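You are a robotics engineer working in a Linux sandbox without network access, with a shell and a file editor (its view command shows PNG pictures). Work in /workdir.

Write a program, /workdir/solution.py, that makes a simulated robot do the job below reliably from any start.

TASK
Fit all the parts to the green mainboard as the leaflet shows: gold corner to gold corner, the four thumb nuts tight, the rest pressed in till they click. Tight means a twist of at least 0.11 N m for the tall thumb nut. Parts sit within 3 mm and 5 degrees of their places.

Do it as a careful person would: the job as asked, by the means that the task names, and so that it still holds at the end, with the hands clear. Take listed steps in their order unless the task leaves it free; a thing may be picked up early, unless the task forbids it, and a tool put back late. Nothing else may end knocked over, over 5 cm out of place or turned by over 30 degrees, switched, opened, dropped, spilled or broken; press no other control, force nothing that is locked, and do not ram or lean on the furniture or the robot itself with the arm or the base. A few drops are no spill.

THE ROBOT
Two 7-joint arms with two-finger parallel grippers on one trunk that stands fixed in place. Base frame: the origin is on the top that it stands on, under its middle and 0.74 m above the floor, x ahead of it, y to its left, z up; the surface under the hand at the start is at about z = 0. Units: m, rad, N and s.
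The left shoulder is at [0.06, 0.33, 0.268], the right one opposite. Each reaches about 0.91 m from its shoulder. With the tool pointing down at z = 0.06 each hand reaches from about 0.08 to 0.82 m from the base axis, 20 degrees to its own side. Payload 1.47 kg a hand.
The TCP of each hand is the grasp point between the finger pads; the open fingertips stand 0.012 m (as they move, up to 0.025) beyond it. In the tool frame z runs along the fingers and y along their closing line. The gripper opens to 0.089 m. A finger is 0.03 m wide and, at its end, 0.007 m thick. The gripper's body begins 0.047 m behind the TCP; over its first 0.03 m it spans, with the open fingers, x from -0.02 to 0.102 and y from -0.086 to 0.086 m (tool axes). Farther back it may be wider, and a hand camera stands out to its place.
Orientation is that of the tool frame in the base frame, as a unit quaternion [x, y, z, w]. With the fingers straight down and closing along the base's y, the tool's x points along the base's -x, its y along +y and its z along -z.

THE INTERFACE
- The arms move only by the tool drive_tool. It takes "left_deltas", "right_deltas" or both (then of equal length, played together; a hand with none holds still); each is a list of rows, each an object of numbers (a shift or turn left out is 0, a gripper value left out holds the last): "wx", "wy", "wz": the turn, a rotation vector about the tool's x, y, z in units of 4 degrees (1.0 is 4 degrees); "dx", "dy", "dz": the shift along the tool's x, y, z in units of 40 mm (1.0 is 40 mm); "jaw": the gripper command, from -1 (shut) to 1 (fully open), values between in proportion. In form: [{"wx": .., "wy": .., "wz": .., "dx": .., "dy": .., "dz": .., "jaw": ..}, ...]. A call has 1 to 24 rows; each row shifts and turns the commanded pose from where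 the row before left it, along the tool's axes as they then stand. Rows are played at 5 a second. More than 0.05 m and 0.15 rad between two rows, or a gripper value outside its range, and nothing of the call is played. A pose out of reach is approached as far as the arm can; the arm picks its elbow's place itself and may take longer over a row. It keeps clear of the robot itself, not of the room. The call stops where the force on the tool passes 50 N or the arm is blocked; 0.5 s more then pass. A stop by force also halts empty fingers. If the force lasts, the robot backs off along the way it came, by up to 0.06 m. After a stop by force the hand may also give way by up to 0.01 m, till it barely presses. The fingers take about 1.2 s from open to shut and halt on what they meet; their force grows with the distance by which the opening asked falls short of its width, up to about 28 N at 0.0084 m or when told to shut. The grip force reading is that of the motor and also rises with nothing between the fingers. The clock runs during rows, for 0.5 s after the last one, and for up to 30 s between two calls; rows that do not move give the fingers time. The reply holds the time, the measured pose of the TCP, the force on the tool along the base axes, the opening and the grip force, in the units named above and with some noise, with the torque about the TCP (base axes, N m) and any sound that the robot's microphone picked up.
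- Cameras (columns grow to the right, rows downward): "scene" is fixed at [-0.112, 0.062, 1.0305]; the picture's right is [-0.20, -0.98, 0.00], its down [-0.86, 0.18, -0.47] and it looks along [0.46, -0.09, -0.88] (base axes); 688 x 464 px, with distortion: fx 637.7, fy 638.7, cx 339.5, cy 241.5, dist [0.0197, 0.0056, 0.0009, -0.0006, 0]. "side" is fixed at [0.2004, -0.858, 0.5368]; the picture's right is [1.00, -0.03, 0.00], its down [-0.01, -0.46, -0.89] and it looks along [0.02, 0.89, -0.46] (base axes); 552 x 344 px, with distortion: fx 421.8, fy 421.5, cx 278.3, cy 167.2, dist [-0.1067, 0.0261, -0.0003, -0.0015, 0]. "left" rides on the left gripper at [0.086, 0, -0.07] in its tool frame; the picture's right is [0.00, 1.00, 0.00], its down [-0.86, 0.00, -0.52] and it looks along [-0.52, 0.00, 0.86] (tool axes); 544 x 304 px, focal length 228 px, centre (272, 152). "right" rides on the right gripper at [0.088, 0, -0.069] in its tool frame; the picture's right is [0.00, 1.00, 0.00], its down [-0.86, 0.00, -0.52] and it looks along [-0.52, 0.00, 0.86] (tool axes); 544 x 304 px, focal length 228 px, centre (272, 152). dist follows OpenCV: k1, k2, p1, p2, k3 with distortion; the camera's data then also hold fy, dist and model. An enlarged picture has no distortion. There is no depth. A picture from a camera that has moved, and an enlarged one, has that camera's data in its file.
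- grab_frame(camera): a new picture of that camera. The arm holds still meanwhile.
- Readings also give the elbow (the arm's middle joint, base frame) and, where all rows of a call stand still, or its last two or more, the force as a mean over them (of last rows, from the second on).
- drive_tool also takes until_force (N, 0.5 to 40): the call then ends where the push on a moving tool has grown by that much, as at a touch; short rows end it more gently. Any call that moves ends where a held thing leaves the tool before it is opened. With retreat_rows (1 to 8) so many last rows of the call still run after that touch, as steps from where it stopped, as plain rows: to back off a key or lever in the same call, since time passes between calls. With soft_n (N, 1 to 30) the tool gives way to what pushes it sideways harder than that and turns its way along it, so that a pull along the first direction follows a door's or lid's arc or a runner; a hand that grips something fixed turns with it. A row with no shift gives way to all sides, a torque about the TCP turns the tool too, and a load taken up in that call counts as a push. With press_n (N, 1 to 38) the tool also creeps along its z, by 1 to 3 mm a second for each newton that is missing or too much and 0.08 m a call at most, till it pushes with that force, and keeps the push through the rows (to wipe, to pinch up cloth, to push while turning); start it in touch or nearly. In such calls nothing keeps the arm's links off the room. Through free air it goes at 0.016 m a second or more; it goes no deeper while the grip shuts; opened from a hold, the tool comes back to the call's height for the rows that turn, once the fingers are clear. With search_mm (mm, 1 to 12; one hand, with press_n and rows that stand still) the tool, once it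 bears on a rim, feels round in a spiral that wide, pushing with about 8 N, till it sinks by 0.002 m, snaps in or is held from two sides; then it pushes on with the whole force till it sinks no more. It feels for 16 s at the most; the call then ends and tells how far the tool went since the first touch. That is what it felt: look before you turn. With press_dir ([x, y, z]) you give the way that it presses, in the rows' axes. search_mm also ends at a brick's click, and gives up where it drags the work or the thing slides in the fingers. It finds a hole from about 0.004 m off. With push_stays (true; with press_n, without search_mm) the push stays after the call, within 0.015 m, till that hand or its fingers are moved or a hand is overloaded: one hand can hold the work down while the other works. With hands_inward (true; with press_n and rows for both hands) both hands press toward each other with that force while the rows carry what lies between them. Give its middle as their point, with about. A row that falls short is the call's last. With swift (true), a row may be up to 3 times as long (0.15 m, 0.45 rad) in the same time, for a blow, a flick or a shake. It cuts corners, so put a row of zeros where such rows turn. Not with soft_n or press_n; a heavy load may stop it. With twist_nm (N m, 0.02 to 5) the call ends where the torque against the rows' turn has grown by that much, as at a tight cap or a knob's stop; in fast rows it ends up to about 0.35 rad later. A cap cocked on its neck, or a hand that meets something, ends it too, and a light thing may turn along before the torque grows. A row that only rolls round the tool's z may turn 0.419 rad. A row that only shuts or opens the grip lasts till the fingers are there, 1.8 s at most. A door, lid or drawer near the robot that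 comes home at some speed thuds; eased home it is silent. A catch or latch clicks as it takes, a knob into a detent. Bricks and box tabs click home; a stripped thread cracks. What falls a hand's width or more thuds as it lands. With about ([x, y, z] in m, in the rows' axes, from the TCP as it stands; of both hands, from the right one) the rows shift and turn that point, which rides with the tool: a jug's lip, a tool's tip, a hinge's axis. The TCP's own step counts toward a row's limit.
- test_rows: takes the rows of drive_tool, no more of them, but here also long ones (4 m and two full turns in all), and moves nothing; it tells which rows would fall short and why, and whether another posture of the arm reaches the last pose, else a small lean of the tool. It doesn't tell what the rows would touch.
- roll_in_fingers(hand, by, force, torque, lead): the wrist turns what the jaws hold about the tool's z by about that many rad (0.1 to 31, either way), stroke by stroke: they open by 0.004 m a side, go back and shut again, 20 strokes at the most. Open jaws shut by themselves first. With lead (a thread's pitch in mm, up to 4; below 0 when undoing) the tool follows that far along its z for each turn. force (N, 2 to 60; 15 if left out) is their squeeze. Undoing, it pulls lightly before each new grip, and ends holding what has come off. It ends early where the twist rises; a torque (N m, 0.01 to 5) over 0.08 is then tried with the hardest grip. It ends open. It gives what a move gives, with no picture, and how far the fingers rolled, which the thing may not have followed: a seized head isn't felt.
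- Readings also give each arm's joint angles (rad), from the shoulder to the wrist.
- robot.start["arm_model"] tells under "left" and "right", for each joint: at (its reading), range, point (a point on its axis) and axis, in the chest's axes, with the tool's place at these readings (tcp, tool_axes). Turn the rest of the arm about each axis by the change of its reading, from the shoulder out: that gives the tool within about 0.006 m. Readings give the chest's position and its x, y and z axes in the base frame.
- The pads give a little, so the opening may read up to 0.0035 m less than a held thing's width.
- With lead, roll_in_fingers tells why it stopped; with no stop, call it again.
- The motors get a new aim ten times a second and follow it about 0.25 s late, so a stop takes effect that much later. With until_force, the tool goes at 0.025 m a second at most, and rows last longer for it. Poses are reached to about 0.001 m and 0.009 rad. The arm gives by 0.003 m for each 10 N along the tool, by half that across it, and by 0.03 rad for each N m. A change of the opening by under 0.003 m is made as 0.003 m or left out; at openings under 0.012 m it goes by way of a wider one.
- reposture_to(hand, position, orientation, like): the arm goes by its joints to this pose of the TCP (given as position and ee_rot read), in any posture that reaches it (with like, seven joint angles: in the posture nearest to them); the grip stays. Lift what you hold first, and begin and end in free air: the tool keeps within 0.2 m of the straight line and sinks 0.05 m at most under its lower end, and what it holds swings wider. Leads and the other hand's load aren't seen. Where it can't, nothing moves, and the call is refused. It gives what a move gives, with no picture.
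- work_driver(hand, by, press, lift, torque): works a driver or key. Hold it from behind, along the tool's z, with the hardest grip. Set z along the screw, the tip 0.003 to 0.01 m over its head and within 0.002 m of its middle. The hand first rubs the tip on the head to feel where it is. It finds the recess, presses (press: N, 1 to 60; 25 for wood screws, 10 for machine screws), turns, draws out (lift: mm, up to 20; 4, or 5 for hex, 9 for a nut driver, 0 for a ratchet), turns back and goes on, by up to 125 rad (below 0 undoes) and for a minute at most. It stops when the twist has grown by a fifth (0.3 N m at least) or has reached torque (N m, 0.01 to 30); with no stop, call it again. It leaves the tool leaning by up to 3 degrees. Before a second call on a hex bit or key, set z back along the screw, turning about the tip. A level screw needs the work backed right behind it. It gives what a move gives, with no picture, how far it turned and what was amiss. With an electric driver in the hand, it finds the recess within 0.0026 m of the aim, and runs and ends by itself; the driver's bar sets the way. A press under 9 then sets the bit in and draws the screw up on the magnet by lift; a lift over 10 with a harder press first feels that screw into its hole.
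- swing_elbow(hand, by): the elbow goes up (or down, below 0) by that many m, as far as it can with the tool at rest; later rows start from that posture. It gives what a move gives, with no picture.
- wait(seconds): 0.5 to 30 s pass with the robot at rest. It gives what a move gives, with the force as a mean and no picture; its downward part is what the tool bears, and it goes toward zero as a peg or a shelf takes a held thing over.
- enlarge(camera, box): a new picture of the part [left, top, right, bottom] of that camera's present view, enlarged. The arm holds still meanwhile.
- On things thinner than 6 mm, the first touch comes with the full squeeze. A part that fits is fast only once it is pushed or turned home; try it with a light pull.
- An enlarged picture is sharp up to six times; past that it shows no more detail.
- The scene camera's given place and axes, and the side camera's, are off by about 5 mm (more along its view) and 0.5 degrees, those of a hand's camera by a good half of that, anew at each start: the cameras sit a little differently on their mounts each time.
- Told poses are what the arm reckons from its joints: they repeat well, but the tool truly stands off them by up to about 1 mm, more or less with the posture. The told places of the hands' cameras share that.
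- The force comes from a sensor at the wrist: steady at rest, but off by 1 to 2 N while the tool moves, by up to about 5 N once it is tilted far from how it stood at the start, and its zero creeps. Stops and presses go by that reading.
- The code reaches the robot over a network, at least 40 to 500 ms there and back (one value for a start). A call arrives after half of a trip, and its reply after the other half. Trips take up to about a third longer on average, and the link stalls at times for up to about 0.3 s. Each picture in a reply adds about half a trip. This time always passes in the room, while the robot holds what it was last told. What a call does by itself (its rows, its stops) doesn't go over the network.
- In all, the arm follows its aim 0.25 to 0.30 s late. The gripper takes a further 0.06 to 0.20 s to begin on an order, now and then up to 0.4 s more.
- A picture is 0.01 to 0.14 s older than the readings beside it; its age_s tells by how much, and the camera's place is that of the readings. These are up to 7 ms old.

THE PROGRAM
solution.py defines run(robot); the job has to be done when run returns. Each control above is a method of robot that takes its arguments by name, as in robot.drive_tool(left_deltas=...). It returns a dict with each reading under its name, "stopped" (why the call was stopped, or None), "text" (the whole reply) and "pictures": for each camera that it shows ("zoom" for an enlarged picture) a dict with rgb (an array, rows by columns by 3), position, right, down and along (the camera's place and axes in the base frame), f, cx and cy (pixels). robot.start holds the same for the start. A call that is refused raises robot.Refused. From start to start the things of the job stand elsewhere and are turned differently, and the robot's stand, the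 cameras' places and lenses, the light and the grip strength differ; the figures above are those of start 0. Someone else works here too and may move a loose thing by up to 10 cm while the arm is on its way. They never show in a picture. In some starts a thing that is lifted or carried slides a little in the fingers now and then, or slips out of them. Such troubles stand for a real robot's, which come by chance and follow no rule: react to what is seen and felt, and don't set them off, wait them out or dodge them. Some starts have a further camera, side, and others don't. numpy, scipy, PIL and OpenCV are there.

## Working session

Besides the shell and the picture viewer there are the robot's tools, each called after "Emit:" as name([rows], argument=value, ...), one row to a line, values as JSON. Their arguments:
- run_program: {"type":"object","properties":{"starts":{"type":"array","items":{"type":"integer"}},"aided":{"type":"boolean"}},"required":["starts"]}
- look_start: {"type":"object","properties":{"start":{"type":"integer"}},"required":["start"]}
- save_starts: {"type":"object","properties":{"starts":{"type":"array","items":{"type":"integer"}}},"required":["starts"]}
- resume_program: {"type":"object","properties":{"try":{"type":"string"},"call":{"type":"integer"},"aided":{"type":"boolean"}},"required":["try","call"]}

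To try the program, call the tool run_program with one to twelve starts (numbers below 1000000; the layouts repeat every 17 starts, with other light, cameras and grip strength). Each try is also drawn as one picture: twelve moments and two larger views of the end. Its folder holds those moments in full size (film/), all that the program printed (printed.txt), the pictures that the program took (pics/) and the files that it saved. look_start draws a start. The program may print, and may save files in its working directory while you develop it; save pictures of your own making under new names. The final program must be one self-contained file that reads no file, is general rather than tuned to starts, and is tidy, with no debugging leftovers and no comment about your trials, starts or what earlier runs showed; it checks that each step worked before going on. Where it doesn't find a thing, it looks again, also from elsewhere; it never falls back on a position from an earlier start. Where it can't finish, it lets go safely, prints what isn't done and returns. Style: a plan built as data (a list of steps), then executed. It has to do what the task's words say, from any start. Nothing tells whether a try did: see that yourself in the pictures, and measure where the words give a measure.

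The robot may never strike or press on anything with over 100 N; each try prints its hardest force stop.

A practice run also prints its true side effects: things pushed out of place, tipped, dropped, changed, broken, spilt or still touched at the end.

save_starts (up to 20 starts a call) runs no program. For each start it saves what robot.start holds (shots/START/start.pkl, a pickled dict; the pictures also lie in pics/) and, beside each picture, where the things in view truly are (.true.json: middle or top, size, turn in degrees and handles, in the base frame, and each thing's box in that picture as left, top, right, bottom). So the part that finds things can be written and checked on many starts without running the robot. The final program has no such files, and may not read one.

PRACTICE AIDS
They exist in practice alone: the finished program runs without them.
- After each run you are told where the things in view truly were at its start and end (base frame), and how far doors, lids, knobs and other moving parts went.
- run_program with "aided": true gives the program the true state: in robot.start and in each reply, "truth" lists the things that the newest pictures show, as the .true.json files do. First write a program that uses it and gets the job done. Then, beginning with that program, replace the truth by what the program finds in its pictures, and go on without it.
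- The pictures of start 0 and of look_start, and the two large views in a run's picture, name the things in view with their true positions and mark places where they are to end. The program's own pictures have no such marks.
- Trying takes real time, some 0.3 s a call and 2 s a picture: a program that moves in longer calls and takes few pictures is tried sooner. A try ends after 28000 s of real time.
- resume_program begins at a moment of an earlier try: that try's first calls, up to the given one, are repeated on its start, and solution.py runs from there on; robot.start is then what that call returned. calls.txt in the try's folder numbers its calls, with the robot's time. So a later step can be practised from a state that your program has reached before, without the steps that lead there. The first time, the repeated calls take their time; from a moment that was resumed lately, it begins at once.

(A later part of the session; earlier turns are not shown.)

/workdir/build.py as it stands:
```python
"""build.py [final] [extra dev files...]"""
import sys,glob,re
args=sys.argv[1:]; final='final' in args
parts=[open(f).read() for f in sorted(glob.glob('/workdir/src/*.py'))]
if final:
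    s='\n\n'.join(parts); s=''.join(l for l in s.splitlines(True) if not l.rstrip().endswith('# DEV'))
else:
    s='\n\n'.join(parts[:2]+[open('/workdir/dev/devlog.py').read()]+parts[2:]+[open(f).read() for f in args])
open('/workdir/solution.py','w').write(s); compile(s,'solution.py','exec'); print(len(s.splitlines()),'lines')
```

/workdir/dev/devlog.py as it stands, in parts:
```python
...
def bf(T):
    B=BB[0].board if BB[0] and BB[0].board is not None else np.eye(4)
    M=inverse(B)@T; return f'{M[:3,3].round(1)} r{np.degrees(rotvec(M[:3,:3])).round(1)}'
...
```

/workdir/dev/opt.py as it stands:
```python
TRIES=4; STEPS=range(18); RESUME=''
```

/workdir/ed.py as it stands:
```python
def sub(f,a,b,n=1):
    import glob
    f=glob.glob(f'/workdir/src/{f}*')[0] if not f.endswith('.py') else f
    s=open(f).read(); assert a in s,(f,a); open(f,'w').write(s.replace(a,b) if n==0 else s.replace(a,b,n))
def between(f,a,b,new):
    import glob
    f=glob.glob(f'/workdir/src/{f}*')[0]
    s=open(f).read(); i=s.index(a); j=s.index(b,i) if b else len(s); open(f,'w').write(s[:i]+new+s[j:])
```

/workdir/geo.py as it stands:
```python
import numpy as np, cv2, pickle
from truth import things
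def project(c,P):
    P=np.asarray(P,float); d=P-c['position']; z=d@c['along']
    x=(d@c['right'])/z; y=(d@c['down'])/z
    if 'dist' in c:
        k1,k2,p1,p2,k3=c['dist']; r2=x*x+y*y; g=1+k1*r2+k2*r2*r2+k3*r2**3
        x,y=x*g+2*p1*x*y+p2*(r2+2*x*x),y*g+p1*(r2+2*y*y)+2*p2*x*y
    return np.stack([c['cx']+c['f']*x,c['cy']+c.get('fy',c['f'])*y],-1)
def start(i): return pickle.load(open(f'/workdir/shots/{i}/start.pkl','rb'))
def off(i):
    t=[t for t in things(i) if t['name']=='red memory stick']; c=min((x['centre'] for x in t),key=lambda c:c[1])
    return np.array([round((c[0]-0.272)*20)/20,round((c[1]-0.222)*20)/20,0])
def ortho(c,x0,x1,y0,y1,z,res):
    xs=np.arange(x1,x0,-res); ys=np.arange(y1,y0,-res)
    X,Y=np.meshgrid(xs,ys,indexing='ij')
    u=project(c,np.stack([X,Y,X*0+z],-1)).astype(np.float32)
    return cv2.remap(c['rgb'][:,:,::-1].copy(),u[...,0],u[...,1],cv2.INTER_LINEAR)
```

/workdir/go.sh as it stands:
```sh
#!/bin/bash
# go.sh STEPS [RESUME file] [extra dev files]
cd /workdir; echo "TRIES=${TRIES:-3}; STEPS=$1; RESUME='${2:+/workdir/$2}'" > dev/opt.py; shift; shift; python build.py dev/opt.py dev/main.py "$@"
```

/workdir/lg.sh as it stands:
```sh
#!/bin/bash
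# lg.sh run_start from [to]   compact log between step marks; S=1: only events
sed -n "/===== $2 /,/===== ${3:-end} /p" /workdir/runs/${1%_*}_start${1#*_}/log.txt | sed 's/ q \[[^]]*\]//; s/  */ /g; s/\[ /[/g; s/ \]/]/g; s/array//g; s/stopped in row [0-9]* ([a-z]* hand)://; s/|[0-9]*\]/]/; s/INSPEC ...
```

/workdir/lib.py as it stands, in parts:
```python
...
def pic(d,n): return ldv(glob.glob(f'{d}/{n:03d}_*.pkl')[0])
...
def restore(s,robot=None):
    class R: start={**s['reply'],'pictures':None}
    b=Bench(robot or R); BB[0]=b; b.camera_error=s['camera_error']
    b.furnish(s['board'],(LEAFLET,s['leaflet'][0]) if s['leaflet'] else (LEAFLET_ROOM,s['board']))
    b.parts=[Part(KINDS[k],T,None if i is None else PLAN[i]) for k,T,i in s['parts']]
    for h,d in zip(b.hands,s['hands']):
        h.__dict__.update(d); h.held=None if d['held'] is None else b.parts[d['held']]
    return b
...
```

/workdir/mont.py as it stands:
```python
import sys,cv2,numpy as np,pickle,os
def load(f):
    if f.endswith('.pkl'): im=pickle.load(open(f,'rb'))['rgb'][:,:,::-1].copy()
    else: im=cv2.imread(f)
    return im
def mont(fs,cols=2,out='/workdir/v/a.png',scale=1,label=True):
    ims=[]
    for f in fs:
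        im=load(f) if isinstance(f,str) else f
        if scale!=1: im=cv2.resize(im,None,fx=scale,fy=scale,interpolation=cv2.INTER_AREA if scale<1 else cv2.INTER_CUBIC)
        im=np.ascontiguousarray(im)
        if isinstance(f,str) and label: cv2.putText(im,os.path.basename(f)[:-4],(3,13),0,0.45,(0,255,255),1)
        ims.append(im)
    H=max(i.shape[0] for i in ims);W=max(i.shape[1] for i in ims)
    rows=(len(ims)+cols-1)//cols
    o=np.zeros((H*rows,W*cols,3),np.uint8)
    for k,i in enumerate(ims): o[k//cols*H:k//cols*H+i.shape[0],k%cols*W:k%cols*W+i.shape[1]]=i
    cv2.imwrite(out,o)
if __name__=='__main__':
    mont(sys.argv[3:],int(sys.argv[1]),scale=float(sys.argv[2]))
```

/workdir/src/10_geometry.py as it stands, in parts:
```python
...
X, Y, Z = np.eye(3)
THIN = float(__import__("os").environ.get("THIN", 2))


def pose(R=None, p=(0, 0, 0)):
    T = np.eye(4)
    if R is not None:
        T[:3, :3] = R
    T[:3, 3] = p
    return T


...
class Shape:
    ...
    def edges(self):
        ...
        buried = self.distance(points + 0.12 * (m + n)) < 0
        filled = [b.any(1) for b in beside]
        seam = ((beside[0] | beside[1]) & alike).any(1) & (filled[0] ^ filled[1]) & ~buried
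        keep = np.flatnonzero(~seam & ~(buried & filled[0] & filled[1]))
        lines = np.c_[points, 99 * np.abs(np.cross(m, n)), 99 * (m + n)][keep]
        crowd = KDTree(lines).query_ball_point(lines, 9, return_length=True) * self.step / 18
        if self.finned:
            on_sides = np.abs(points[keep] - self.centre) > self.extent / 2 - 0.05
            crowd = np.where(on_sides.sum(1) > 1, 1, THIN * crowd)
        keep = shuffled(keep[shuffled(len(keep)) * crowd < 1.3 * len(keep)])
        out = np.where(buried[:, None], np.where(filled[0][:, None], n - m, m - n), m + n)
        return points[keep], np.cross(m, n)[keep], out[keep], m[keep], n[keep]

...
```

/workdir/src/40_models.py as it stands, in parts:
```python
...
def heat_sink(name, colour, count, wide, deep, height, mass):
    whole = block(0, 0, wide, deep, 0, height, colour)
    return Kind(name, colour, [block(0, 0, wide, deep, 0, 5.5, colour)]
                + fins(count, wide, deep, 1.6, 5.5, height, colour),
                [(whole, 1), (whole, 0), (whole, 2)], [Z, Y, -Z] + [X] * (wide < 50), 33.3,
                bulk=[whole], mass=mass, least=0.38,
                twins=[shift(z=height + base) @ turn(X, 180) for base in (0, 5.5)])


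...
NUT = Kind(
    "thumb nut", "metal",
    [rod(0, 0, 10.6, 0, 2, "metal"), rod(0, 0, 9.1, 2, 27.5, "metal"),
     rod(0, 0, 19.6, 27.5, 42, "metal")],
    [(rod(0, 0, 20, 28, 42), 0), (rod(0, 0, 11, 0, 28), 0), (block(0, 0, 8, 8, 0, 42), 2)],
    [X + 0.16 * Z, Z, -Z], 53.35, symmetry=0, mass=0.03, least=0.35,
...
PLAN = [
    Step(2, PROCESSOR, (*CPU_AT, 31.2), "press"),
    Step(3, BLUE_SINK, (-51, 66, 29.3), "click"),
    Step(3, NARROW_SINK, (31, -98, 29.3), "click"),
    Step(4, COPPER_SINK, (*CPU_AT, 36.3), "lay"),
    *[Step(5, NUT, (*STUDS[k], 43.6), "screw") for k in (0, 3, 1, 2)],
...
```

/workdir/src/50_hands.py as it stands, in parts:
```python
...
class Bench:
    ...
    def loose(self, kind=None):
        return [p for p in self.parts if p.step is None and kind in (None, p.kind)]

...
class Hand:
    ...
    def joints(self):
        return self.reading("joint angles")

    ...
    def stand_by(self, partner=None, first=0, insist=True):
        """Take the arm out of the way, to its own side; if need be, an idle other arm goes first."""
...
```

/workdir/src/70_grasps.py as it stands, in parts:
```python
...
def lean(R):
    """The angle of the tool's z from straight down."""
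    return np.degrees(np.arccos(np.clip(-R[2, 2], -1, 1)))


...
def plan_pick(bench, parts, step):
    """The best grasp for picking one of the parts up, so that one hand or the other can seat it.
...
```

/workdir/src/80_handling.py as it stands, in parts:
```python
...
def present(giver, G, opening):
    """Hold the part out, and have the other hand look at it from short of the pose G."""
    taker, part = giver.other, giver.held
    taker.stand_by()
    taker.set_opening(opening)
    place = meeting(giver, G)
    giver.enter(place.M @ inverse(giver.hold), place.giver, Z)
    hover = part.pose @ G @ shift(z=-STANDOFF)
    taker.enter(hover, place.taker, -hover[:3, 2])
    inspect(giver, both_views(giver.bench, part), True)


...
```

```bash
cd /workdir; cat > /tmp/e.py <<'EOF'
from ed import *
sub('10','THIN = float(__import__("os").environ.get("THIN", 2))\n','')
sub('10','THIN * crowd','2 * crowd')
sub('40','least=0.38,\n                twins','least=0.34,\n                twins')
EOF
python /tmp/e.py; cat t_dry2.py; cat t_scan.py; cat lib.py | head -60
```

```text
"""dry run of the manipulation with perfect vision: t_dry2.py 'runs/014*' [step indices]"""
exec(open('fake.py').read())
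import traceback,io,contextlib
fit=lambda shape,T,*a,**k:T
judge=lambda *a,**k:(.9,.9,.9)
polish=lambda shape,T,*a,**k:(.9,T)
marked_way=lambda k,T,*a:T
spun=lambda p,T,*a:T
pinpoint=lambda *a,**k:.9
SPAN=[0]; _close=close_on
def close_on(hand,part,g):
    SPAN[0]=g.span; _close(hand,part,g); SPAN[0]=0
    hand.hold=inverse(g.G)
class F2(Fake):
    def drive_tool(s,**k):
        h=[h for h in BB[0].hands if h.side+'_deltas' in k][0]; rows=k[h.side+'_deltas']; stop=None; text=''
        if 'jaw' in rows[0]:
            s.w[h.side]=max((rows[0]['jaw']+1)*44.5,SPAN[0] if rows[0]['jaw']==-1 else 0); s.t+=1.5; return s.rep()
        T=shift(*-h.bias)@h.aim; uf=k.get('until_force',0)
        for r in rows:
            T=T@step_pose(np.array([r.get(n,0) for n in ('dx','dy','dz','wx','wy','wz')])*[40,40,40,*np.radians([4,4,4])]); s.t+=.2
        if uf>10: return s.rep(stopped='touch',text='heard: snap')
        if uf==6: T[2,3]+=6; stop='touch'
        if uf==5: T[2,3]+=8; stop='touch'
        if uf==3: T[2,3]+=7; stop='touch'
        q=postures(h.side,T,np.linspace(-3.03,3.03,720),0.02)
        if not len(q): raise s.Refused('reach')
        s.q[h.side]=q[((q-s.q[h.side])**2).sum(1).argmin()]
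        return s.rep(stopped=stop)
    def roll_in_fingers(s,**k): s.t+=100; return s.rep(stopped='the twist at the wrist rose to the torque asked for')
def one(d):
    st=int(d.split('start')[1]); r=F2(st%17); s=pickle.load(open(glob.glob(d+'/*_end.pkl')[0],'rb'))
    for h in SIDES: r.q[h]=np.array(s['reply'][h+'_joint angles'])
    r.start.update(r.rep(pictures=r.start['pictures'])); b=restore(s,r)
    for h in b.hands: h.aim=h.pose
    out=[]; global say
    def say(*a):
        if a[0] in('PICK','TAKE','SETBACK','MEET') or a[0]=='VIEW' and float(a[2])>4.5: msg.append(' '.join(map(str,a)).replace("'",''))
    for i,step in enumerate(PLAN):
        msg=[]; t=time.process_time(); t0=r.t
        if len(sys.argv)>2 and str(i) not in sys.argv[2:]:
            p=b.loose(step.kind)[0]; p.step=step; p.fast=True; p.pose=seats(b,step)[0]; continue
        try:
            with contextlib.redirect_stdout(io.StringIO()): ok=persevere(b,lambda:fit_part(b,step))
        except Exception: return out+[traceback.format_exc()[-900:]]
        t=time.process_time()-t
        if not ok or t>12 or any('SETB' in m for m in msg) or os.environ.get('ALL'): out.append(f'{st%17:2} {i} {step.kind.name[:6]} {"ok" if ok else "FAILED"} cpu{t:.0f} sim{r.t-t0:.0f} '+' | '.join(msg)[:420])
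        if not ok:
            for h in b.hands: h.held=None
            p=([p for p in b.parts if p.step is step]+b.loose(step.kind))[0]; p.step=step; p.fast=True; p.pose=seats(b,step)[0]
    return out+[f'{st%17} sim {r.t:.0f} calls {r.n}']
if __name__=='__main__':
    from multiprocessing import Pool
    for r in Pool(2).imap(one,sorted(glob.glob(sys.argv[1]))): print('\n'.join(r))
exec(open('lib.py').read())
def one(st):
    B,vs=tiles_of(st); L=leaflet_from_above(vs[0],B)
    class R: start=geo.start(st%17)
    b=Bench(R); BB[0]=b; b.furnish(B,(LEAFLET,L)); tr=truth.things(st%17); t=time.time(); out=[]
    global best_sighting
    bs=best_sighting
    def spy(b,k,ch):
        m,T=bs(b,k,ch)
        if T is not None:
            p=apply(T,k.shape.centre); d=min([np.linalg.norm(1000*np.array(x['centre'])-p) for x in tr if x['name']==TN.get(k.name,k.name)],default=-1)
            v=min(vs[1:],key=lambda v:np.abs(v.project(p)/v.size-.5).max())
            out.append((k.name,m,d,label(label(overlay(crop(v,p,2.6*k.shape.radius,110),[(k.shape,T,(0,255,0) if m>SURE else (0,0,255),120)],r=7),f'{m:.2f}'),f'{st%17} d{d:.0f}',106)))
        return m,T
    best_sighting=spy; scan(b,vs[1:],PLAUSIBLE); best_sighting=bs
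    print(st,f'{time.time()-t:.0f}s'); return out
if __name__=='__main__':
    from multiprocessing import Pool
    R=Pool(2).map(one,range(17,34),1); pickle.dump(R,open('v/scan.pkl','wb'))
import glob,pickle,os,sys,time
os.environ.setdefault('OMP_NUM_THREADS','1'); os.environ.setdefault('OPENBLAS_NUM_THREADS','1')
os.environ.setdefault('LOGF','/workdir/v/log.txt')
_fs=sorted(glob.glob('/workdir/src/*.py'))
for _f in _fs[:2]+['/workdir/dev/devlog.py']+_fs[2:]: exec(compile(open(_f).read(),_f,'exec'))
cv2.setNumThreads(1)
from mont import mont
import geo,truth
DUMP[0]=False
WB=np.array([[0,1,0],[-1,0,0],[0,0,1.]])
def boardof(st): return pose(WB,geo.off(st%17)*1000+[320,60,0])
def overlay(v,items,gamma=0.75,r=10):
    im=np.ascontiguousarray((255*(v.rgb[:,:,::-1]/255)**gamma).astype(np.uint8))
    for it in items:
        sh,T=it[:2]; col=it[2] if len(it)>2 else (0,0,255)
        pp,t,w=sh.outline(apply(inverse(T),v.eye),it[3] if len(it)>3 else 500)
        for p in v.project(apply(T,pp)):
            if np.abs(p).max()<2000: cv2.circle(im,(int(p[0]*16),int(p[1]*16)),r,col,-1,cv2.LINE_AA,4)
    return im
def crop(v,P,size,out=150):
    s=v.scale(P); k=out/(size*s); c=v.project(P)
    M=np.array([[k,0,out/2-k*c[0]],[0,k,out/2-k*c[1]]]); rgb=cv2.warpAffine(cv2.GaussianBlur(v.rgb,(0,0),max(.3/k,.1)),M,(out,out),flags=cv2.INTER_CUBIC)
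    cc=M@np.r_[v.c,1]; return View(rgb,v.T,v.f*k,*cc)
def label(im,t,y=11): cv2.putText(im,t,(1,y),0,.4,(0,255,255)); return im
def ldv(f):
    d=pickle.load(open(f,'rb')); v=View(d['rgb'] if 'rgb' in d else cv2.imdecode(d['jpg'],1),d['T'],d['f'],*d['c']); v.d=d; v.name=os.path.basename(f)[:-4]
    if 'screens' in d: v.screens=[(Shape(s),T) for s,T in d['screens']]
    else: v.screens=[(fingers(w) if d['tool'] is not None and distance(P,d['tool'])<1 else gripper(w),P) for w,P in d['hands']]
    return v
def data(st,pat,run='01[12]'): return [ldv(f) for f in sorted(glob.glob(f'/workdir/runs/{run}_start{st}/*_{pat}.pkl'))]
def pic(d,n): return ldv(glob.glob(f'{d}/{n:03d}_*.pkl')[0])
def tiles_of(st):
    hs,B,C=pickle.load(open('/workdir/cal.pkl','rb'))[st]; vs=data(st,'whole')+data(st,'tile')
    for v in vs: v.T=C@v.T
    return B,vs
def restore(s,robot=None):
    class R: start={**s['reply'],'pictures':None}
    b=Bench(robot or R); BB[0]=b; b.camera_error=s['camera_error']
    b.furnish(s['board'],(LEAFLET,s['leaflet'][0]) if s['leaflet'] else (LEAFLET_ROOM,s['board']))
    b.parts=[Part(KINDS[k],T,None if i is None else PLAN[i]) for k,T,i in s['parts']]
    for h,d in zip(b.hands,s['hands']):
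        h.__dict__.update(d); h.held=None if d['held'] is None else b.parts[d['held']]
    return b
TN={'processor':'new processor','memory stick':'red memory stick','thumb nut':'tall thumb nut'}
```

```bash
cd /workdir; time ALL=1 python t_dry2.py 'runs/014*' > v/dry.txt 2>&1; grep -c . v/dry.txt; grep -e FAILED -e SETB -e Trace -e Error -e ' sim ' v/dry.txt | cut -c1-300; grep -e ' 8 memory' -e ' 14 beeper' v/dry.txt | cut -c1-330
```

```text
152
 3 7 thumb  ok cpu16 sim313 PICK right c15.9 [Site] tilt 24/61 22.47371568612474 [29.47371568612474] [ 4.54 -1.5  22.68] | SETBACK the thumb nut had to be moved to a place with more room 0 | PICK right c4.6 [Site, Site] tilt 40/45 20.0 [32.0, 29.0] [ 1.73  1.   28.  ]
 3 14 beeper ok cpu18 sim143 VIEW right 5.4 1 | PICK left c21.2 [Site] tilt 18/90 18.769036974007278 [30.769036974007278] [ 2.9  -2.43 30.64] | SETBACK the beeper had to be moved to a place with more room 0 | PICK left c7.4 [Site, Sharing] tilt 11/90 16.0 [28.0, 26.0] [ 0.  -3.2 -2. ] | TAKE c1.6 ti
3 sim 2062 calls 783
 6 6 thumb  ok cpu39 sim322 VIEW left 4.8 1 | PICK left c9.0 [Site, Sharing] tilt 30/90 42.0 [54.0, 52.0] [10.  9. 21.] | TAKE c1.2 tilt 15 20.0 [-7.73  2.07 25.2 ] | SETBACK no free way for the right arm to a place where it can wait 0 | TAKE c1.2 tilt 15 20.0 [-7.73  2.07 25.2 ] | SETBACK no free w
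 6 14 beeper ok cpu18 sim145 PICK left c9.3 [Site] tilt 14/75 16.0 [28.0] [-3.2  0.  13. ] | SETBACK the beeper has been put down, to be taken anew 0 | PICK left c6.3 [Site, Sharing] tilt 8/90 16.0 [28.0, 26.0] [-3.2  0.  -2. ] | TAKE c1.8 tilt 0 16.0 [-0.   0.  17.5] | MEET 2.8 [162.4  91.4 142.5] 
6 sim 2053 calls 776
 8 12 securi ok cpu10 sim87 PICK right c11.7 [Site] tilt 24/50 26.844979491735845 [33.84497949173584] [ 0.98  3.   16.81] | SETBACK the security module had to be moved to a place with more room 0 | PICK right c4.7 [Site, Site] tilt 41/15 18.7 [30.7, 27.7] [ 0.  -1.  21.4]
8 sim 1901 calls 682
10 sim 1832 calls 650
11 7 thumb  ok cpu6 sim338 PICK left c11.4 [Site] tilt 21/75 22.47371568612474 [34.47371568612474] [-1.88  0.75 33.63] | SETBACK the thumb nut had to be moved to a place with more room 0 | PICK left c4.9 [Site, Sharing] tilt 8/75 11.0 [23.0, 21.0] [-2.2  0.   2.8] | TAKE c0.8 tilt 0 20.0 [ 1.93 -0.5
11 sim 2048 calls 757
12 sim 1978 calls 736
13 12 securi ok cpu9 sim109 PICK right c10.1 [Site] tilt 2/90 18.7 [25.7] [ 0.  -2.  28.6] | SETBACK the security module has been put down, to be taken anew 0 | PICK right c5.5 [Site, Sharing] tilt 2/90 18.7 [30.7, 28.7] [ 0.  -4.   2.2] | TAKE c0.8 tilt 0 9.6 [-1.87  0.   21.4 ] | MEET 2.2 [229.6  
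13 sim 1989 calls 741
16 12 securi ok cpu5 sim107 PICK right c17.2 [Site] tilt 0/90 23.28124071334839 [27.28124071334839] [-4.49 -0.   40.13] | SETBACK the security module had to be moved to a place with more room 0 | PICK left c5.4 [Site, Sharing] tilt 0/90 18.7 [30.7, 28.7] [ 0.  -4.  -0.2] | TAKE c0.7 tilt 0 9.6 [-1.8
16 14 beeper ok cpu15 sim141 PICK right c9.2 [Site] tilt 6/90 16.0 [28.0] [-4.64  1.24 17.5 ] | SETBACK the beeper has been put down, to be taken anew 0 | PICK right c6.5 [Site, Sharing] tilt 9/90 16.0 [28.0, 26.0] [-3.2  0.  -2. ] | TAKE c1.7 tilt 0 16.0 [-0.   0.  17.5] | MEET 2.3 [-202.2   37.   
16 sim 1974 calls 733
 3 8 memory ok cpu2 sim51 PICK right c1.2 [Site, Site] tilt 2/0 6.8 [13.8, 15.8] [ 0.    0.   13.45]
 3 14 beeper ok cpu18 sim143 VIEW right 5.4 1 | PICK left c21.2 [Site] tilt 18/90 18.769036974007278 [30.769036974007278] [ 2.9  -2.43 30.64] | SETBACK the beeper had to be moved to a place with more room 0 | PICK left c7.4 [Site, Sharing] tilt 11/90 16.0 [28.0, 26.0] [ 0.  -3.2 -2. ] | TAKE c1.6 tilt 15 16.0 [-11.2   0.   17.5]
 6 8 memory ok cpu2 sim50 VIEW right 4.6 1 | PICK right c1.1 [Site, Site] tilt 0/0 6.8 [13.8, 15.8] [ 0.    0.   13.45]
 6 14 beeper ok cpu18 sim145 PICK left c9.3 [Site] tilt 14/75 16.0 [28.0] [-3.2  0.  13. ] | SETBACK the beeper has been put down, to be taken anew 0 | PICK left c6.3 [Site, Sharing] tilt 8/90 16.0 [28.0, 26.0] [-3.2  0.  -2. ] | TAKE c1.8 tilt 0 16.0 [-0.   0.  17.5] | MEET 2.8 [162.4  91.4 142.5] r[ -66.2   21.1 -159.8] | MEET
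 8 8 memory ok cpu2 sim53 VIEW right 4.8 1 | PICK right c1.2 [Site, Site] tilt 1/0 6.8 [13.8, 15.8] [ 0.    0.   13.45]
 8 14 beeper ok cpu3 sim68 VIEW right 4.6 1 | PICK right c1.0 [Site, Site] tilt 15/15 16.0 [28.0, 25.0] [-1.6  0.  13. ] | MEET 4.7 [-220.8  -59.4  151.1] r[111.5  33.2  97.8] | VIEW left 6.1 1
10 8 memory ok cpu2 sim51 VIEW right 5.5 1 | PICK right c1.0 [Site, Site] tilt 0/0 6.8 [18.8, 15.8] [ 0.   0.  15.6]
10 14 beeper ok cpu6 sim70 PICK right c2.7 [Site, Site] tilt 15/15 16.0 [28.0, 25.0] [ 0.   0.  11.5] | MEET 5.1 [167.4  41.9 230.9] r[71.3 71.3 58.7]
11 8 memory ok cpu1 sim51 VIEW right 4.7 1 | VIEW right 5.2 1 | PICK right c1.0 [Site, Site] tilt 1/0 6.8 [18.8, 15.8] [ 0.    0.   13.45]
11 14 beeper ok cpu6 sim83 PICK left c7.2 [Site, Site] tilt 63/30 16.0 [28.0, 25.0] [ 9.27 -2.48  8.5 ] | MEET 4.7 [340.6 -61.7 152.8] r[ -14.  -104.3   10.4]
12 8 memory ok cpu1 sim50 VIEW right 4.8 1 | PICK right c1.0 [Site, Site] tilt 1/0 6.8 [13.8, 15.8] [ 0.    0.   13.45]
12 14 beeper ok cpu4 sim91 PICK left c6.1 [Site, Sharing] tilt 9/90 16.0 [28.0, 26.0] [-3.2  0.  -2. ] | TAKE c1.8 tilt 0 16.0 [-0.   0.  17.5] | MEET 2.5 [161.1  89.1 142.5] r[ 66.2  21.1 159.9] | MEET 4.7 [-172.1   90.6  150. ] r[-110.4   29.5 -110.3]
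13 8 memory ok cpu1 sim51 VIEW right 4.7 1 | VIEW right 5.0 1 | PICK right c1.1 [Site, Site] tilt 0/0 6.8 [13.8, 15.8] [ 0.    0.   13.45]
13 14 beeper ok cpu6 sim99 PICK left c6.1 [Site, Sharing] tilt 10/90 16.0 [28.0, 26.0] [-3.2  0.  -2. ] | TAKE c1.9 tilt 0 16.0 [-0.   0.  17.5] | MEET 2.7 [210.9  38.3 222.5] r[ 66.2  21.  159.7] | MEET 5.2 [-12.3  40.7 150. ] r[-23.4  87.8 -23.6]
16 8 memory ok cpu2 sim45 PICK right c1.0 [Site, Site] tilt 0/0 6.8 [13.8, 15.8] [ 0.    0.   13.45]
16 14 beeper ok cpu15 sim141 PICK right c9.2 [Site] tilt 6/90 16.0 [28.0] [-4.64  1.24 17.5 ] | SETBACK the beeper has been put down, to be taken anew 0 | PICK right c6.5 [Site, Sharing] tilt 9/90 16.0 [28.0, 26.0] [-3.2  0.  -2. ] | TAKE c1.7 tilt 0 16.0 [-0.   0.  17.5] | MEET 2.3 [-202.2   37.   222.5] r[-14.2 -44.7   5.9] | 
real	6m1.025s
user	11m20.721s
sys	0m2.697s
```

```bash
cd /workdir; grep ' 6 6 thumb' v/dry.txt; cat fake.py; ls -d runs/014*; ls -d runs/013*; cat runs/021_start59/printed.txt | head -30
```

```text
 6 6 thumb  ok cpu39 sim322 VIEW left 4.8 1 | PICK left c9.0 [Site, Sharing] tilt 30/90 42.0 [54.0, 52.0] [10.  9. 21.] | TAKE c1.2 tilt 15 20.0 [-7.73  2.07 25.2 ] | SETBACK no free way for the right arm to a place where it can wait 0 | TAKE c1.2 tilt 15 20.0 [-7.73  2.07 25.2 ] | SETBACK no free way for the right arm to a place where it can wait 0 | TAKE c1.2 tilt 15 20.0 [-7.73  2.07 25.2 ] | SETBACK no free way for the right arm to a place 
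"""kinematic stand-in for the robot, for dry runs"""
exec(open("/workdir/lib.py").read())
class Fake:
    class Refused(Exception): pass
    def __init__(s,st):
        s.start=dict(geo.start(st)); s.start['truth']=truth.things(st); s.q={h:np.array(s.start[h+'_joint angles']) for h in SIDES}; s.w={h:88.7 for h in SIDES}; s.t=0; s.n=0
    def rep(s,**k):
        r=dict(stopped=None,text='',clock=s.t,truth=s.start['truth'],pictures={}); s.n+=1
        for h in SIDES:
            T=link_poses(h,s.q[h])[6]; r.update({h+'_position':T[:3,3]/1000,h+'_ee_rot':Rotation.from_matrix(T[:3,:3]).as_quat(),h+'_joint angles':s.q[h],h+'_grip_width':s.w[h]/1000,h+'_wrist_force':[0,0,0]})
        r.update(k); return r
    def reposture_to(s,hand,position,orientation,like):
        s.t+=1.2+np.abs(s.q[hand]-like).max()*1.5; s.q[hand]=np.array(like); return s.rep()
    def drive_tool(s,**k):
        for h in SIDES:
            if h+'_deltas' in k:
                T=link_poses(h,s.q[h])[6]
                for r in k[h+'_deltas']:
                    T=T@step_pose(np.array([r.get(n,0) for n in ('dx','dy','dz','wx','wy','wz')])*[40,40,40,*np.radians([4,4,4])]); s.t+=.2
                    if 'jaw' in r: s.w[h]=(r['jaw']+1)*44.5
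                q=postures(h,T,np.linspace(-3.03,3.03,720),0.02); s.q[h]=q[((q-s.q[h])**2).sum(1).argmin()]
        return s.rep()
    def enlarge(s,camera,box):
        c=dict(s.start['pictures'][camera])
        if camera in SIDES:
            T=link_poses(camera,s.q[camera])[6]@LENS; c.update(position=T[:3,3]/1000,right=T[:3,0],down=T[:3,1],along=T[:3,2])
        return s.rep(pictures={'zoom':c})
runs/014_start37
runs/014_start40
runs/014_start42
runs/014_start44
runs/014_start45
runs/014_start46
runs/014_start47
runs/014_start50
runs/013_start34
setback: no room for the right hand to come near
setback: the thumb nut is not where it was seen
setback: the fingers did not get round the thumb nut
setback: the fingers did not get round the thumb nut
setback: the fingers did not get round the thumb nut
setback: the fingers did not get round the thumb nut
setback: the fingers did not get round the thumb nut
setback: the fingers did not get round the thumb nut
setback: the fingers did not get round the thumb nut
setback: the fingers did not get round the thumb nut
setback: the security module had to be moved to a place with more room
setback: the part has turned in the fingers
failed [7] clock 2339.6 cpu 227 MB 364
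```

```bash
cd /workdir; cat > /tmp/e.py <<'EOF'
from ed import *
sub('80','''    taker, part = giver.other, giver.held
    taker.stand_by()
''','''    taker, part = giver.other, giver.held
    with suppress(Setback):
        taker.stand_by()
''')
EOF
python /tmp/e.py; ALL=1 python t_dry2.py 'runs/014_start40' 4 5 6 7 | cut -c1-400; S=1 W=200 ./lg.sh 021_59 7 8 | head -40; cat t_plan.py
```

```text
 6 4 thumb  ok cpu8 sim282 PICK left c4.6 [Site, Sharing] tilt 7/90 11.0 [23.0, 21.0] [-3.89  3.89  8.4 ] | TAKE c0.8 tilt 0 20.0 [ 0. -2. 28.] | MEET 2.7 [-174.8   89.5  135.2] r[ -52.4   21.7 -126.5]
 6 5 thumb  ok cpu16 sim276 PICK left c5.9 [Site, Site] tilt 47/45 20.0 [27.0, 29.0] [ 5.2 -3.  29.4] | VIEW right 5.0 2
 6 6 thumb  ok cpu26 sim304 PICK left c9.0 [Site, Sharing] tilt 30/90 42.0 [54.0, 52.0] [10.  9. 21.] | TAKE c1.2 tilt 15 20.0 [-7.73  2.07 25.2 ] | MEET 3.0 [157.1  94.6 214.3] r[ -37.5   36.7 -127.4]
 6 7 thumb  ok cpu14 sim292 PICK right c11.6 [Site, Sharing] tilt 40/120 11.0 [15.0, 21.0] [ 5.31 -1.42 16.8 ] | TAKE c0.9 tilt 0 20.0 [-9.66  2.59 29.4 ] | MEET 2.8 [188.3  86.2 140. ] r[-23.9 -57.2  22.8]
6 sim 1154 calls 227
[1312] ===== 7 clock 1312.4 pic 120 call 389
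[1321] PIN thumb nut -> 0.55 [287.1 -173.7 7.4] r[119.1 -8.1 133.1]
[1321] PICK left c6.5 ['Site', 'Sharing'] tilt 36/120 11.0 [23.0, 21.0] [3.3 -0 16.8]
[1341] CONFIRM 0.44 [0.45 0.97 1] [-0.26 0.65 -0.27]
[1344]  l [266.6 -175.6 62.8] F [-1.1 -0.5 0.5] w22.4 left hand out of reach, approached as far as the arm can: row 6 (row 6: the arm would meet the robot's body; short by 0.004 m and 0.0 rad)
[1348] SETBACK the fingers did not get round the thumb nut 123
[1361] PIN thumb nut -> 0.52 [288 -173.1 3.7] r[112.3 -5.5 137.5]
[1361] PICK right c8.1 ['Site', 'Sharing'] tilt 56/135 11.0 [23.0, 21.0] [7.7 -0 19.6]
[1372] CONFIRM 0.57 [0.57 0.99 1] [0.4 0.15 -0.05]
[1375]  r [265.4 -172.5 42.4] F [0.7 0.3 -1.7] w23.2 right hand out of reach, approached as far as the arm can: row 9 (row 9: the arm would meet the robot's body; short by 0.003 m and 0.0 rad)
[1379] SETBACK the fingers did not get round the thumb nut 126
[1390] PIN thumb nut -> 0.59 [287.3 -173.4 4.2] r[98.9 19.2 119.9]
[1390] PICK right c7.9 ['Site', 'Sharing'] tilt 57/135 11.0 [23.0, 21.0] [6.67 3.85 19.6]
[1400] CONFIRM 0.53 [0.53 0.99 1] [0.76 0.01 0.01]
[1403]  r [264.2 -173.4 41.6] F [0.8 0.5 -1.8] w23.2 right hand out of reach, approached as far as the arm can: row 10 (row 10: the arm would meet the robot's body; short by 0.004 m and 0.0 rad)
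[1408] SETBACK the fingers did not get round the thumb nut 129
[1417] PIN thumb nut -> 0.55 [287.3 -173.1 4.4] r[110.2 -4.7 137.7]
[1417] PICK right c8.4 ['Site', 'Sharing'] tilt 15/75 11.0 [23.0, 21.0] [-0 0 2.8]
[1432] CONFIRM 0.57 [0.57 0.99 1] [1.41 0.59 -0.06]
[1434]  r [293.8 -157.8 63.3] F [0.2 0.3 -0.8] w23.2 right hand out of reach, approached as far as the arm can: row 6 (row 6: the arm would meet the robot's body; short by 0.004 m and 0.0 rad)
[1438] SETBACK the fingers did not get round the thumb nut 132
[1446] ===== 7 clock 1446.4 pic 132 call 448
[1451] PIN thumb nut -> 0.52 [287.4 -174 5.6] r[106.3 14.4 123.4]
[1451] PICK left c7.1 ['Site', 'Sharing'] tilt 54/135 11.0 [23.0, 21.0] [6.38 1.71 16.8]
[1465] CONFIRM 0.47 [0.47 0.99 1] [0.83 0.09 0.03]
[1468]  l [269 -169.2 39.9] F [-1.5 -0.5 1.1] w22.4 left hand out of reach, approached as far as the arm can: row 11 (row 11: the arm would meet the robot's body; short by 0.004 m and 0.0 rad)
[1472] SETBACK the fingers did not get round the thumb nut 135
[1484] PIN thumb nut -> 0.52 [286.8 -173.1 7.4] r[-104.1 26.9 -123.7]
[1484] PICK left c6.9 ['Site', 'Sharing'] tilt 39/120 11.0 [23.0, 21.0] [2.86 -1.65 16.8]
[1502] CONFIRM 0.38 [0.38 1 0.99] [-0.14 0.37 -0.06]
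[1505]  l [273 -167.6 51.5] F [-1.4 0.1 0.8] w22.4 left hand out of reach, approached as far as the arm can: row 9 (row 9: the arm would meet the robot's body; short by 0.004 m and 0.0 rad)
[1508] SETBACK the fingers did not get round the thumb nut 138
[1525] PIN thumb nut -> 0.44 [286.7 -172.8 7.5] r[-107.4 22.2 -127.6]
[1525] PICK left c7.3 ['Site', 'Sharing'] tilt 55/135 11.0 [23.0, 21.0] [5.72 -3.3 16.8]
[1541] CONFIRM 0.48 [0.48 0.99 1] [-0.08 -0.06 0.01]
[1546]  l [273.7 -165 37.3] F [-1.9 -0.2 1.1] w22.4 left hand out of reach, approached as far as the arm can: row 13 (row 13: the arm would meet the robot's body; short by 0.004 m and 0.0 rad)
[1549] SETBACK the fingers did not get round the thumb nut 141
[1560] PIN thumb nut -> 0.53 [286.9 -173.2 7.5] r[-108.5 20.4 -128.4]
[1560] PICK left c6.7 ['Site', 'Sharing'] tilt 27/75 11.0 [23.0, 21.0] [0 -0 5.6]
[1575] CONFIRM 0.53 [0.54 0.98 1] [0.81 0.74 -0.16]
"""dry planning on captured end states"""
exec(open('lib.py').read())
def one(d):
    s=pickle.load(open(glob.glob(d+'/*_end.pkl')[0],'rb')); b=restore(s); out=[]
    for step in PLAN:
        t=time.time(); c=b.loose(step.kind)
        if not c: continue
        if len(sys.argv)>2 and not step.kind.name.startswith(tuple(sys.argv[2:])): c[0].step=step; c[0].pose=seats(b,step)[0]; continue
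        g=plan_pick(b,c,step,0); p=g.sites[0].parts[0] if g else c[0]
        m=f'{int(d.split("start")[1])%17:2} {step.kind.name[:6]} {time.time()-t:.1f}s '
        if g:
            ho=isinstance(g.sites[-1],Sharing); m+="MOVE "*(len(g.sites)==1)+"SKEW "*int(g.approach.askew)+f'c{g.cost:.1f} {g.hand.side[0]} {"HO" if ho else "  "} tilt{lean(p.pose[:3,:3]@g.G[:3,:3]):.0f}/{lean(g.G):.0f} w{g.span:.0f}/{g.openings[0]:.0f} tip{apply(g.G,[0,0,tip(g.span)]).round(0)}'
            if ho:
                h=g.hand; h.held,h.hold,h.span=p,inverse(g.G),g.span; t=time.time(); k=plan_taking(h,step); h.held=None
                m+=f' -> c{k.cost:.1f} {lean(k.G):.0f} w{k.span:.0f} tip{apply(k.G,[0,0,tip(k.span)]).round(0)} {time.time()-t:.1f}s' if k else ' NO TAKER'
        else: m+='NONE '+bf(p.pose)+str(p.centre.round())
        out.append(m); p.step=step; p.pose=seats(b,step)[0]
    return out
if __name__=='__main__':
    from multiprocessing import Pool
    for r in Pool(2).map(one,sorted(glob.glob(sys.argv[1])),1): print('\n'.join(r))
```

```bash
cd /workdir; cat > /tmp/t.py <<'EOF'
exec(open('lib.py').read())
v=pic('runs/021_start59',123); s=v.d['state']; b=restore(s)
for h in b.hands: h.aim=h.pose
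step=PLAN[7]
parts=b.loose(NUT); print([bf(p.pose) for p in parts],[p.centre for p in parts])
for k in range(3):
    t=time.time(); g=plan_pick(b,parts,step); p=parts[0]
    print(time.time()-t, g and (g.hand.side,g.cost,[type(s).__name__ for s in g.sites],lean(p.pose@g.G),lean(g.G),g.span,g.openings,(p.pose@g.G)[:3,3],(p.pose@g.G)[:3,2], g.joints[0]))
    p.misses+=1
EOF
python /tmp/t.py; cat dev/probe.py | head -40
```

```text
['[ 287.2 -173.7    7.4] r[119.   -8.4 133.1]'] [array([ 144.17, -299.9 ,    9.65])]
2.5939996242523193 ('left', np.float64(8.59065041612733), ['Site', 'Sharing'], np.float64(52.360653957958334), np.float64(135.0), np.float64(11.0), [18.0, 21.0], array([ 151.6 , -273.27,   31.57]), array([-0.21, -0.76, -0.61]), array([ 1.38,  0.58, -0.02,  2.  ,  2.22,  0.48, -2.31]))
3.030378818511963 ('left', np.float64(9.289544211026003), ['Site', 'Sharing'], np.float64(52.360653957958334), np.float64(135.0), np.float64(11.0), [18.0, 21.0], array([ 151.6 , -273.27,   31.57]), array([-0.21, -0.76, -0.61]), array([ 1.38,  0.58, -0.02,  2.  ,  2.22,  0.48, -2.31]))
2.9236106872558594 ('left', np.float64(10.096654127654118), ['Site', 'Sharing'], np.float64(52.360653957958334), np.float64(135.0), np.float64(11.0), [18.0, 21.0], array([ 151.6 , -273.27,   31.57]), array([-0.21, -0.76, -0.61]), array([ 1.38,  0.58, -0.02,  2.  ,  2.22,  0.48, -2.31]))
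def run(robot):
    b=Bench(robot); BB[0]=b; out=[]
    b.fixtures=[(TRUNK,np.eye(4)),(UNSEEN,np.eye(4))]
    for h in b.hands: h.slide(shift(z=max(400-h.pose[2,3],0))@h.aim,step=30,rest=0)
    for h in b.hands: h.stand_by()
    L,Rr=b.hands
    def row(A,B):
        return dict(zip(("dx","dy","dz","wx","wy","wz"),np.r_[A[:3,:3].T@(B-A)[:3,3]/40,np.degrees(rotvec(A[:3,:3].T@B[:3,:3]))/4].tolist()))
    col=np.array([60.,-330,0]); out_dir=unit([1,0.9,0]); az=np.degrees(np.arctan2(out_dir[1],out_dir[0]))
    T0=shift(300,-100,260)@turn(X,180)
    f=L.posture(T0); L.travel(T0,L.route(f[0]))
    first=True
    for w in (22,60):
        L.set_opening(w)
        for z in (20,100):
            for ln,ld in ((0,0),(20,0),(40,0),(60,0),(30,80),(55,70)):
                if (w==60 or z==100) and (ln,ld) not in ((0,0),(40,0)): continue
                for yaw in range(-150,151,30):
                    R=rotation(Z,az+ld)@rotation(Y,ln)@rotation(Z,yaw-ld-az)@rotation(X,180)
                    A=pose(R,col+out_dir*260+Z*z); Bp=pose(R,col+out_dir*170+Z*z)
                    rows=[row(L.aim,pose(R,L.aim[:3,3])),row(pose(R,L.aim[:3,3]),A),row(A,Bp)]+[row(Bp,shift(*-out_dir*5)@Bp)]*21
                    t=time.time()
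                    try: r=robot.test_rows(left_deltas=rows)
                    except robot.Refused as e: say('REF',e); continue
                    if first: say({k:v for k,v in r.items() if k!='pictures'}); first=False
                    say(w,z,ln,ld,yaw,f'{time.time()-t:.1f}',r['text'][:260].replace('\n','|')); out.append((w,z,ln,ld,yaw,R,r['text']))
    pickle.dump(out,open('probe.pk','wb'))
```

```bash
cd /workdir; rm -rf src_bak_023; cp -r src src_bak_023; TRIES=4 ./go.sh 'range(18)'; df -h /workdir | tail -1; du -sh runs
```

```text
2770 lines
/dev/vda        252G  6.3G   75G   8% /
4.7G	runs
```

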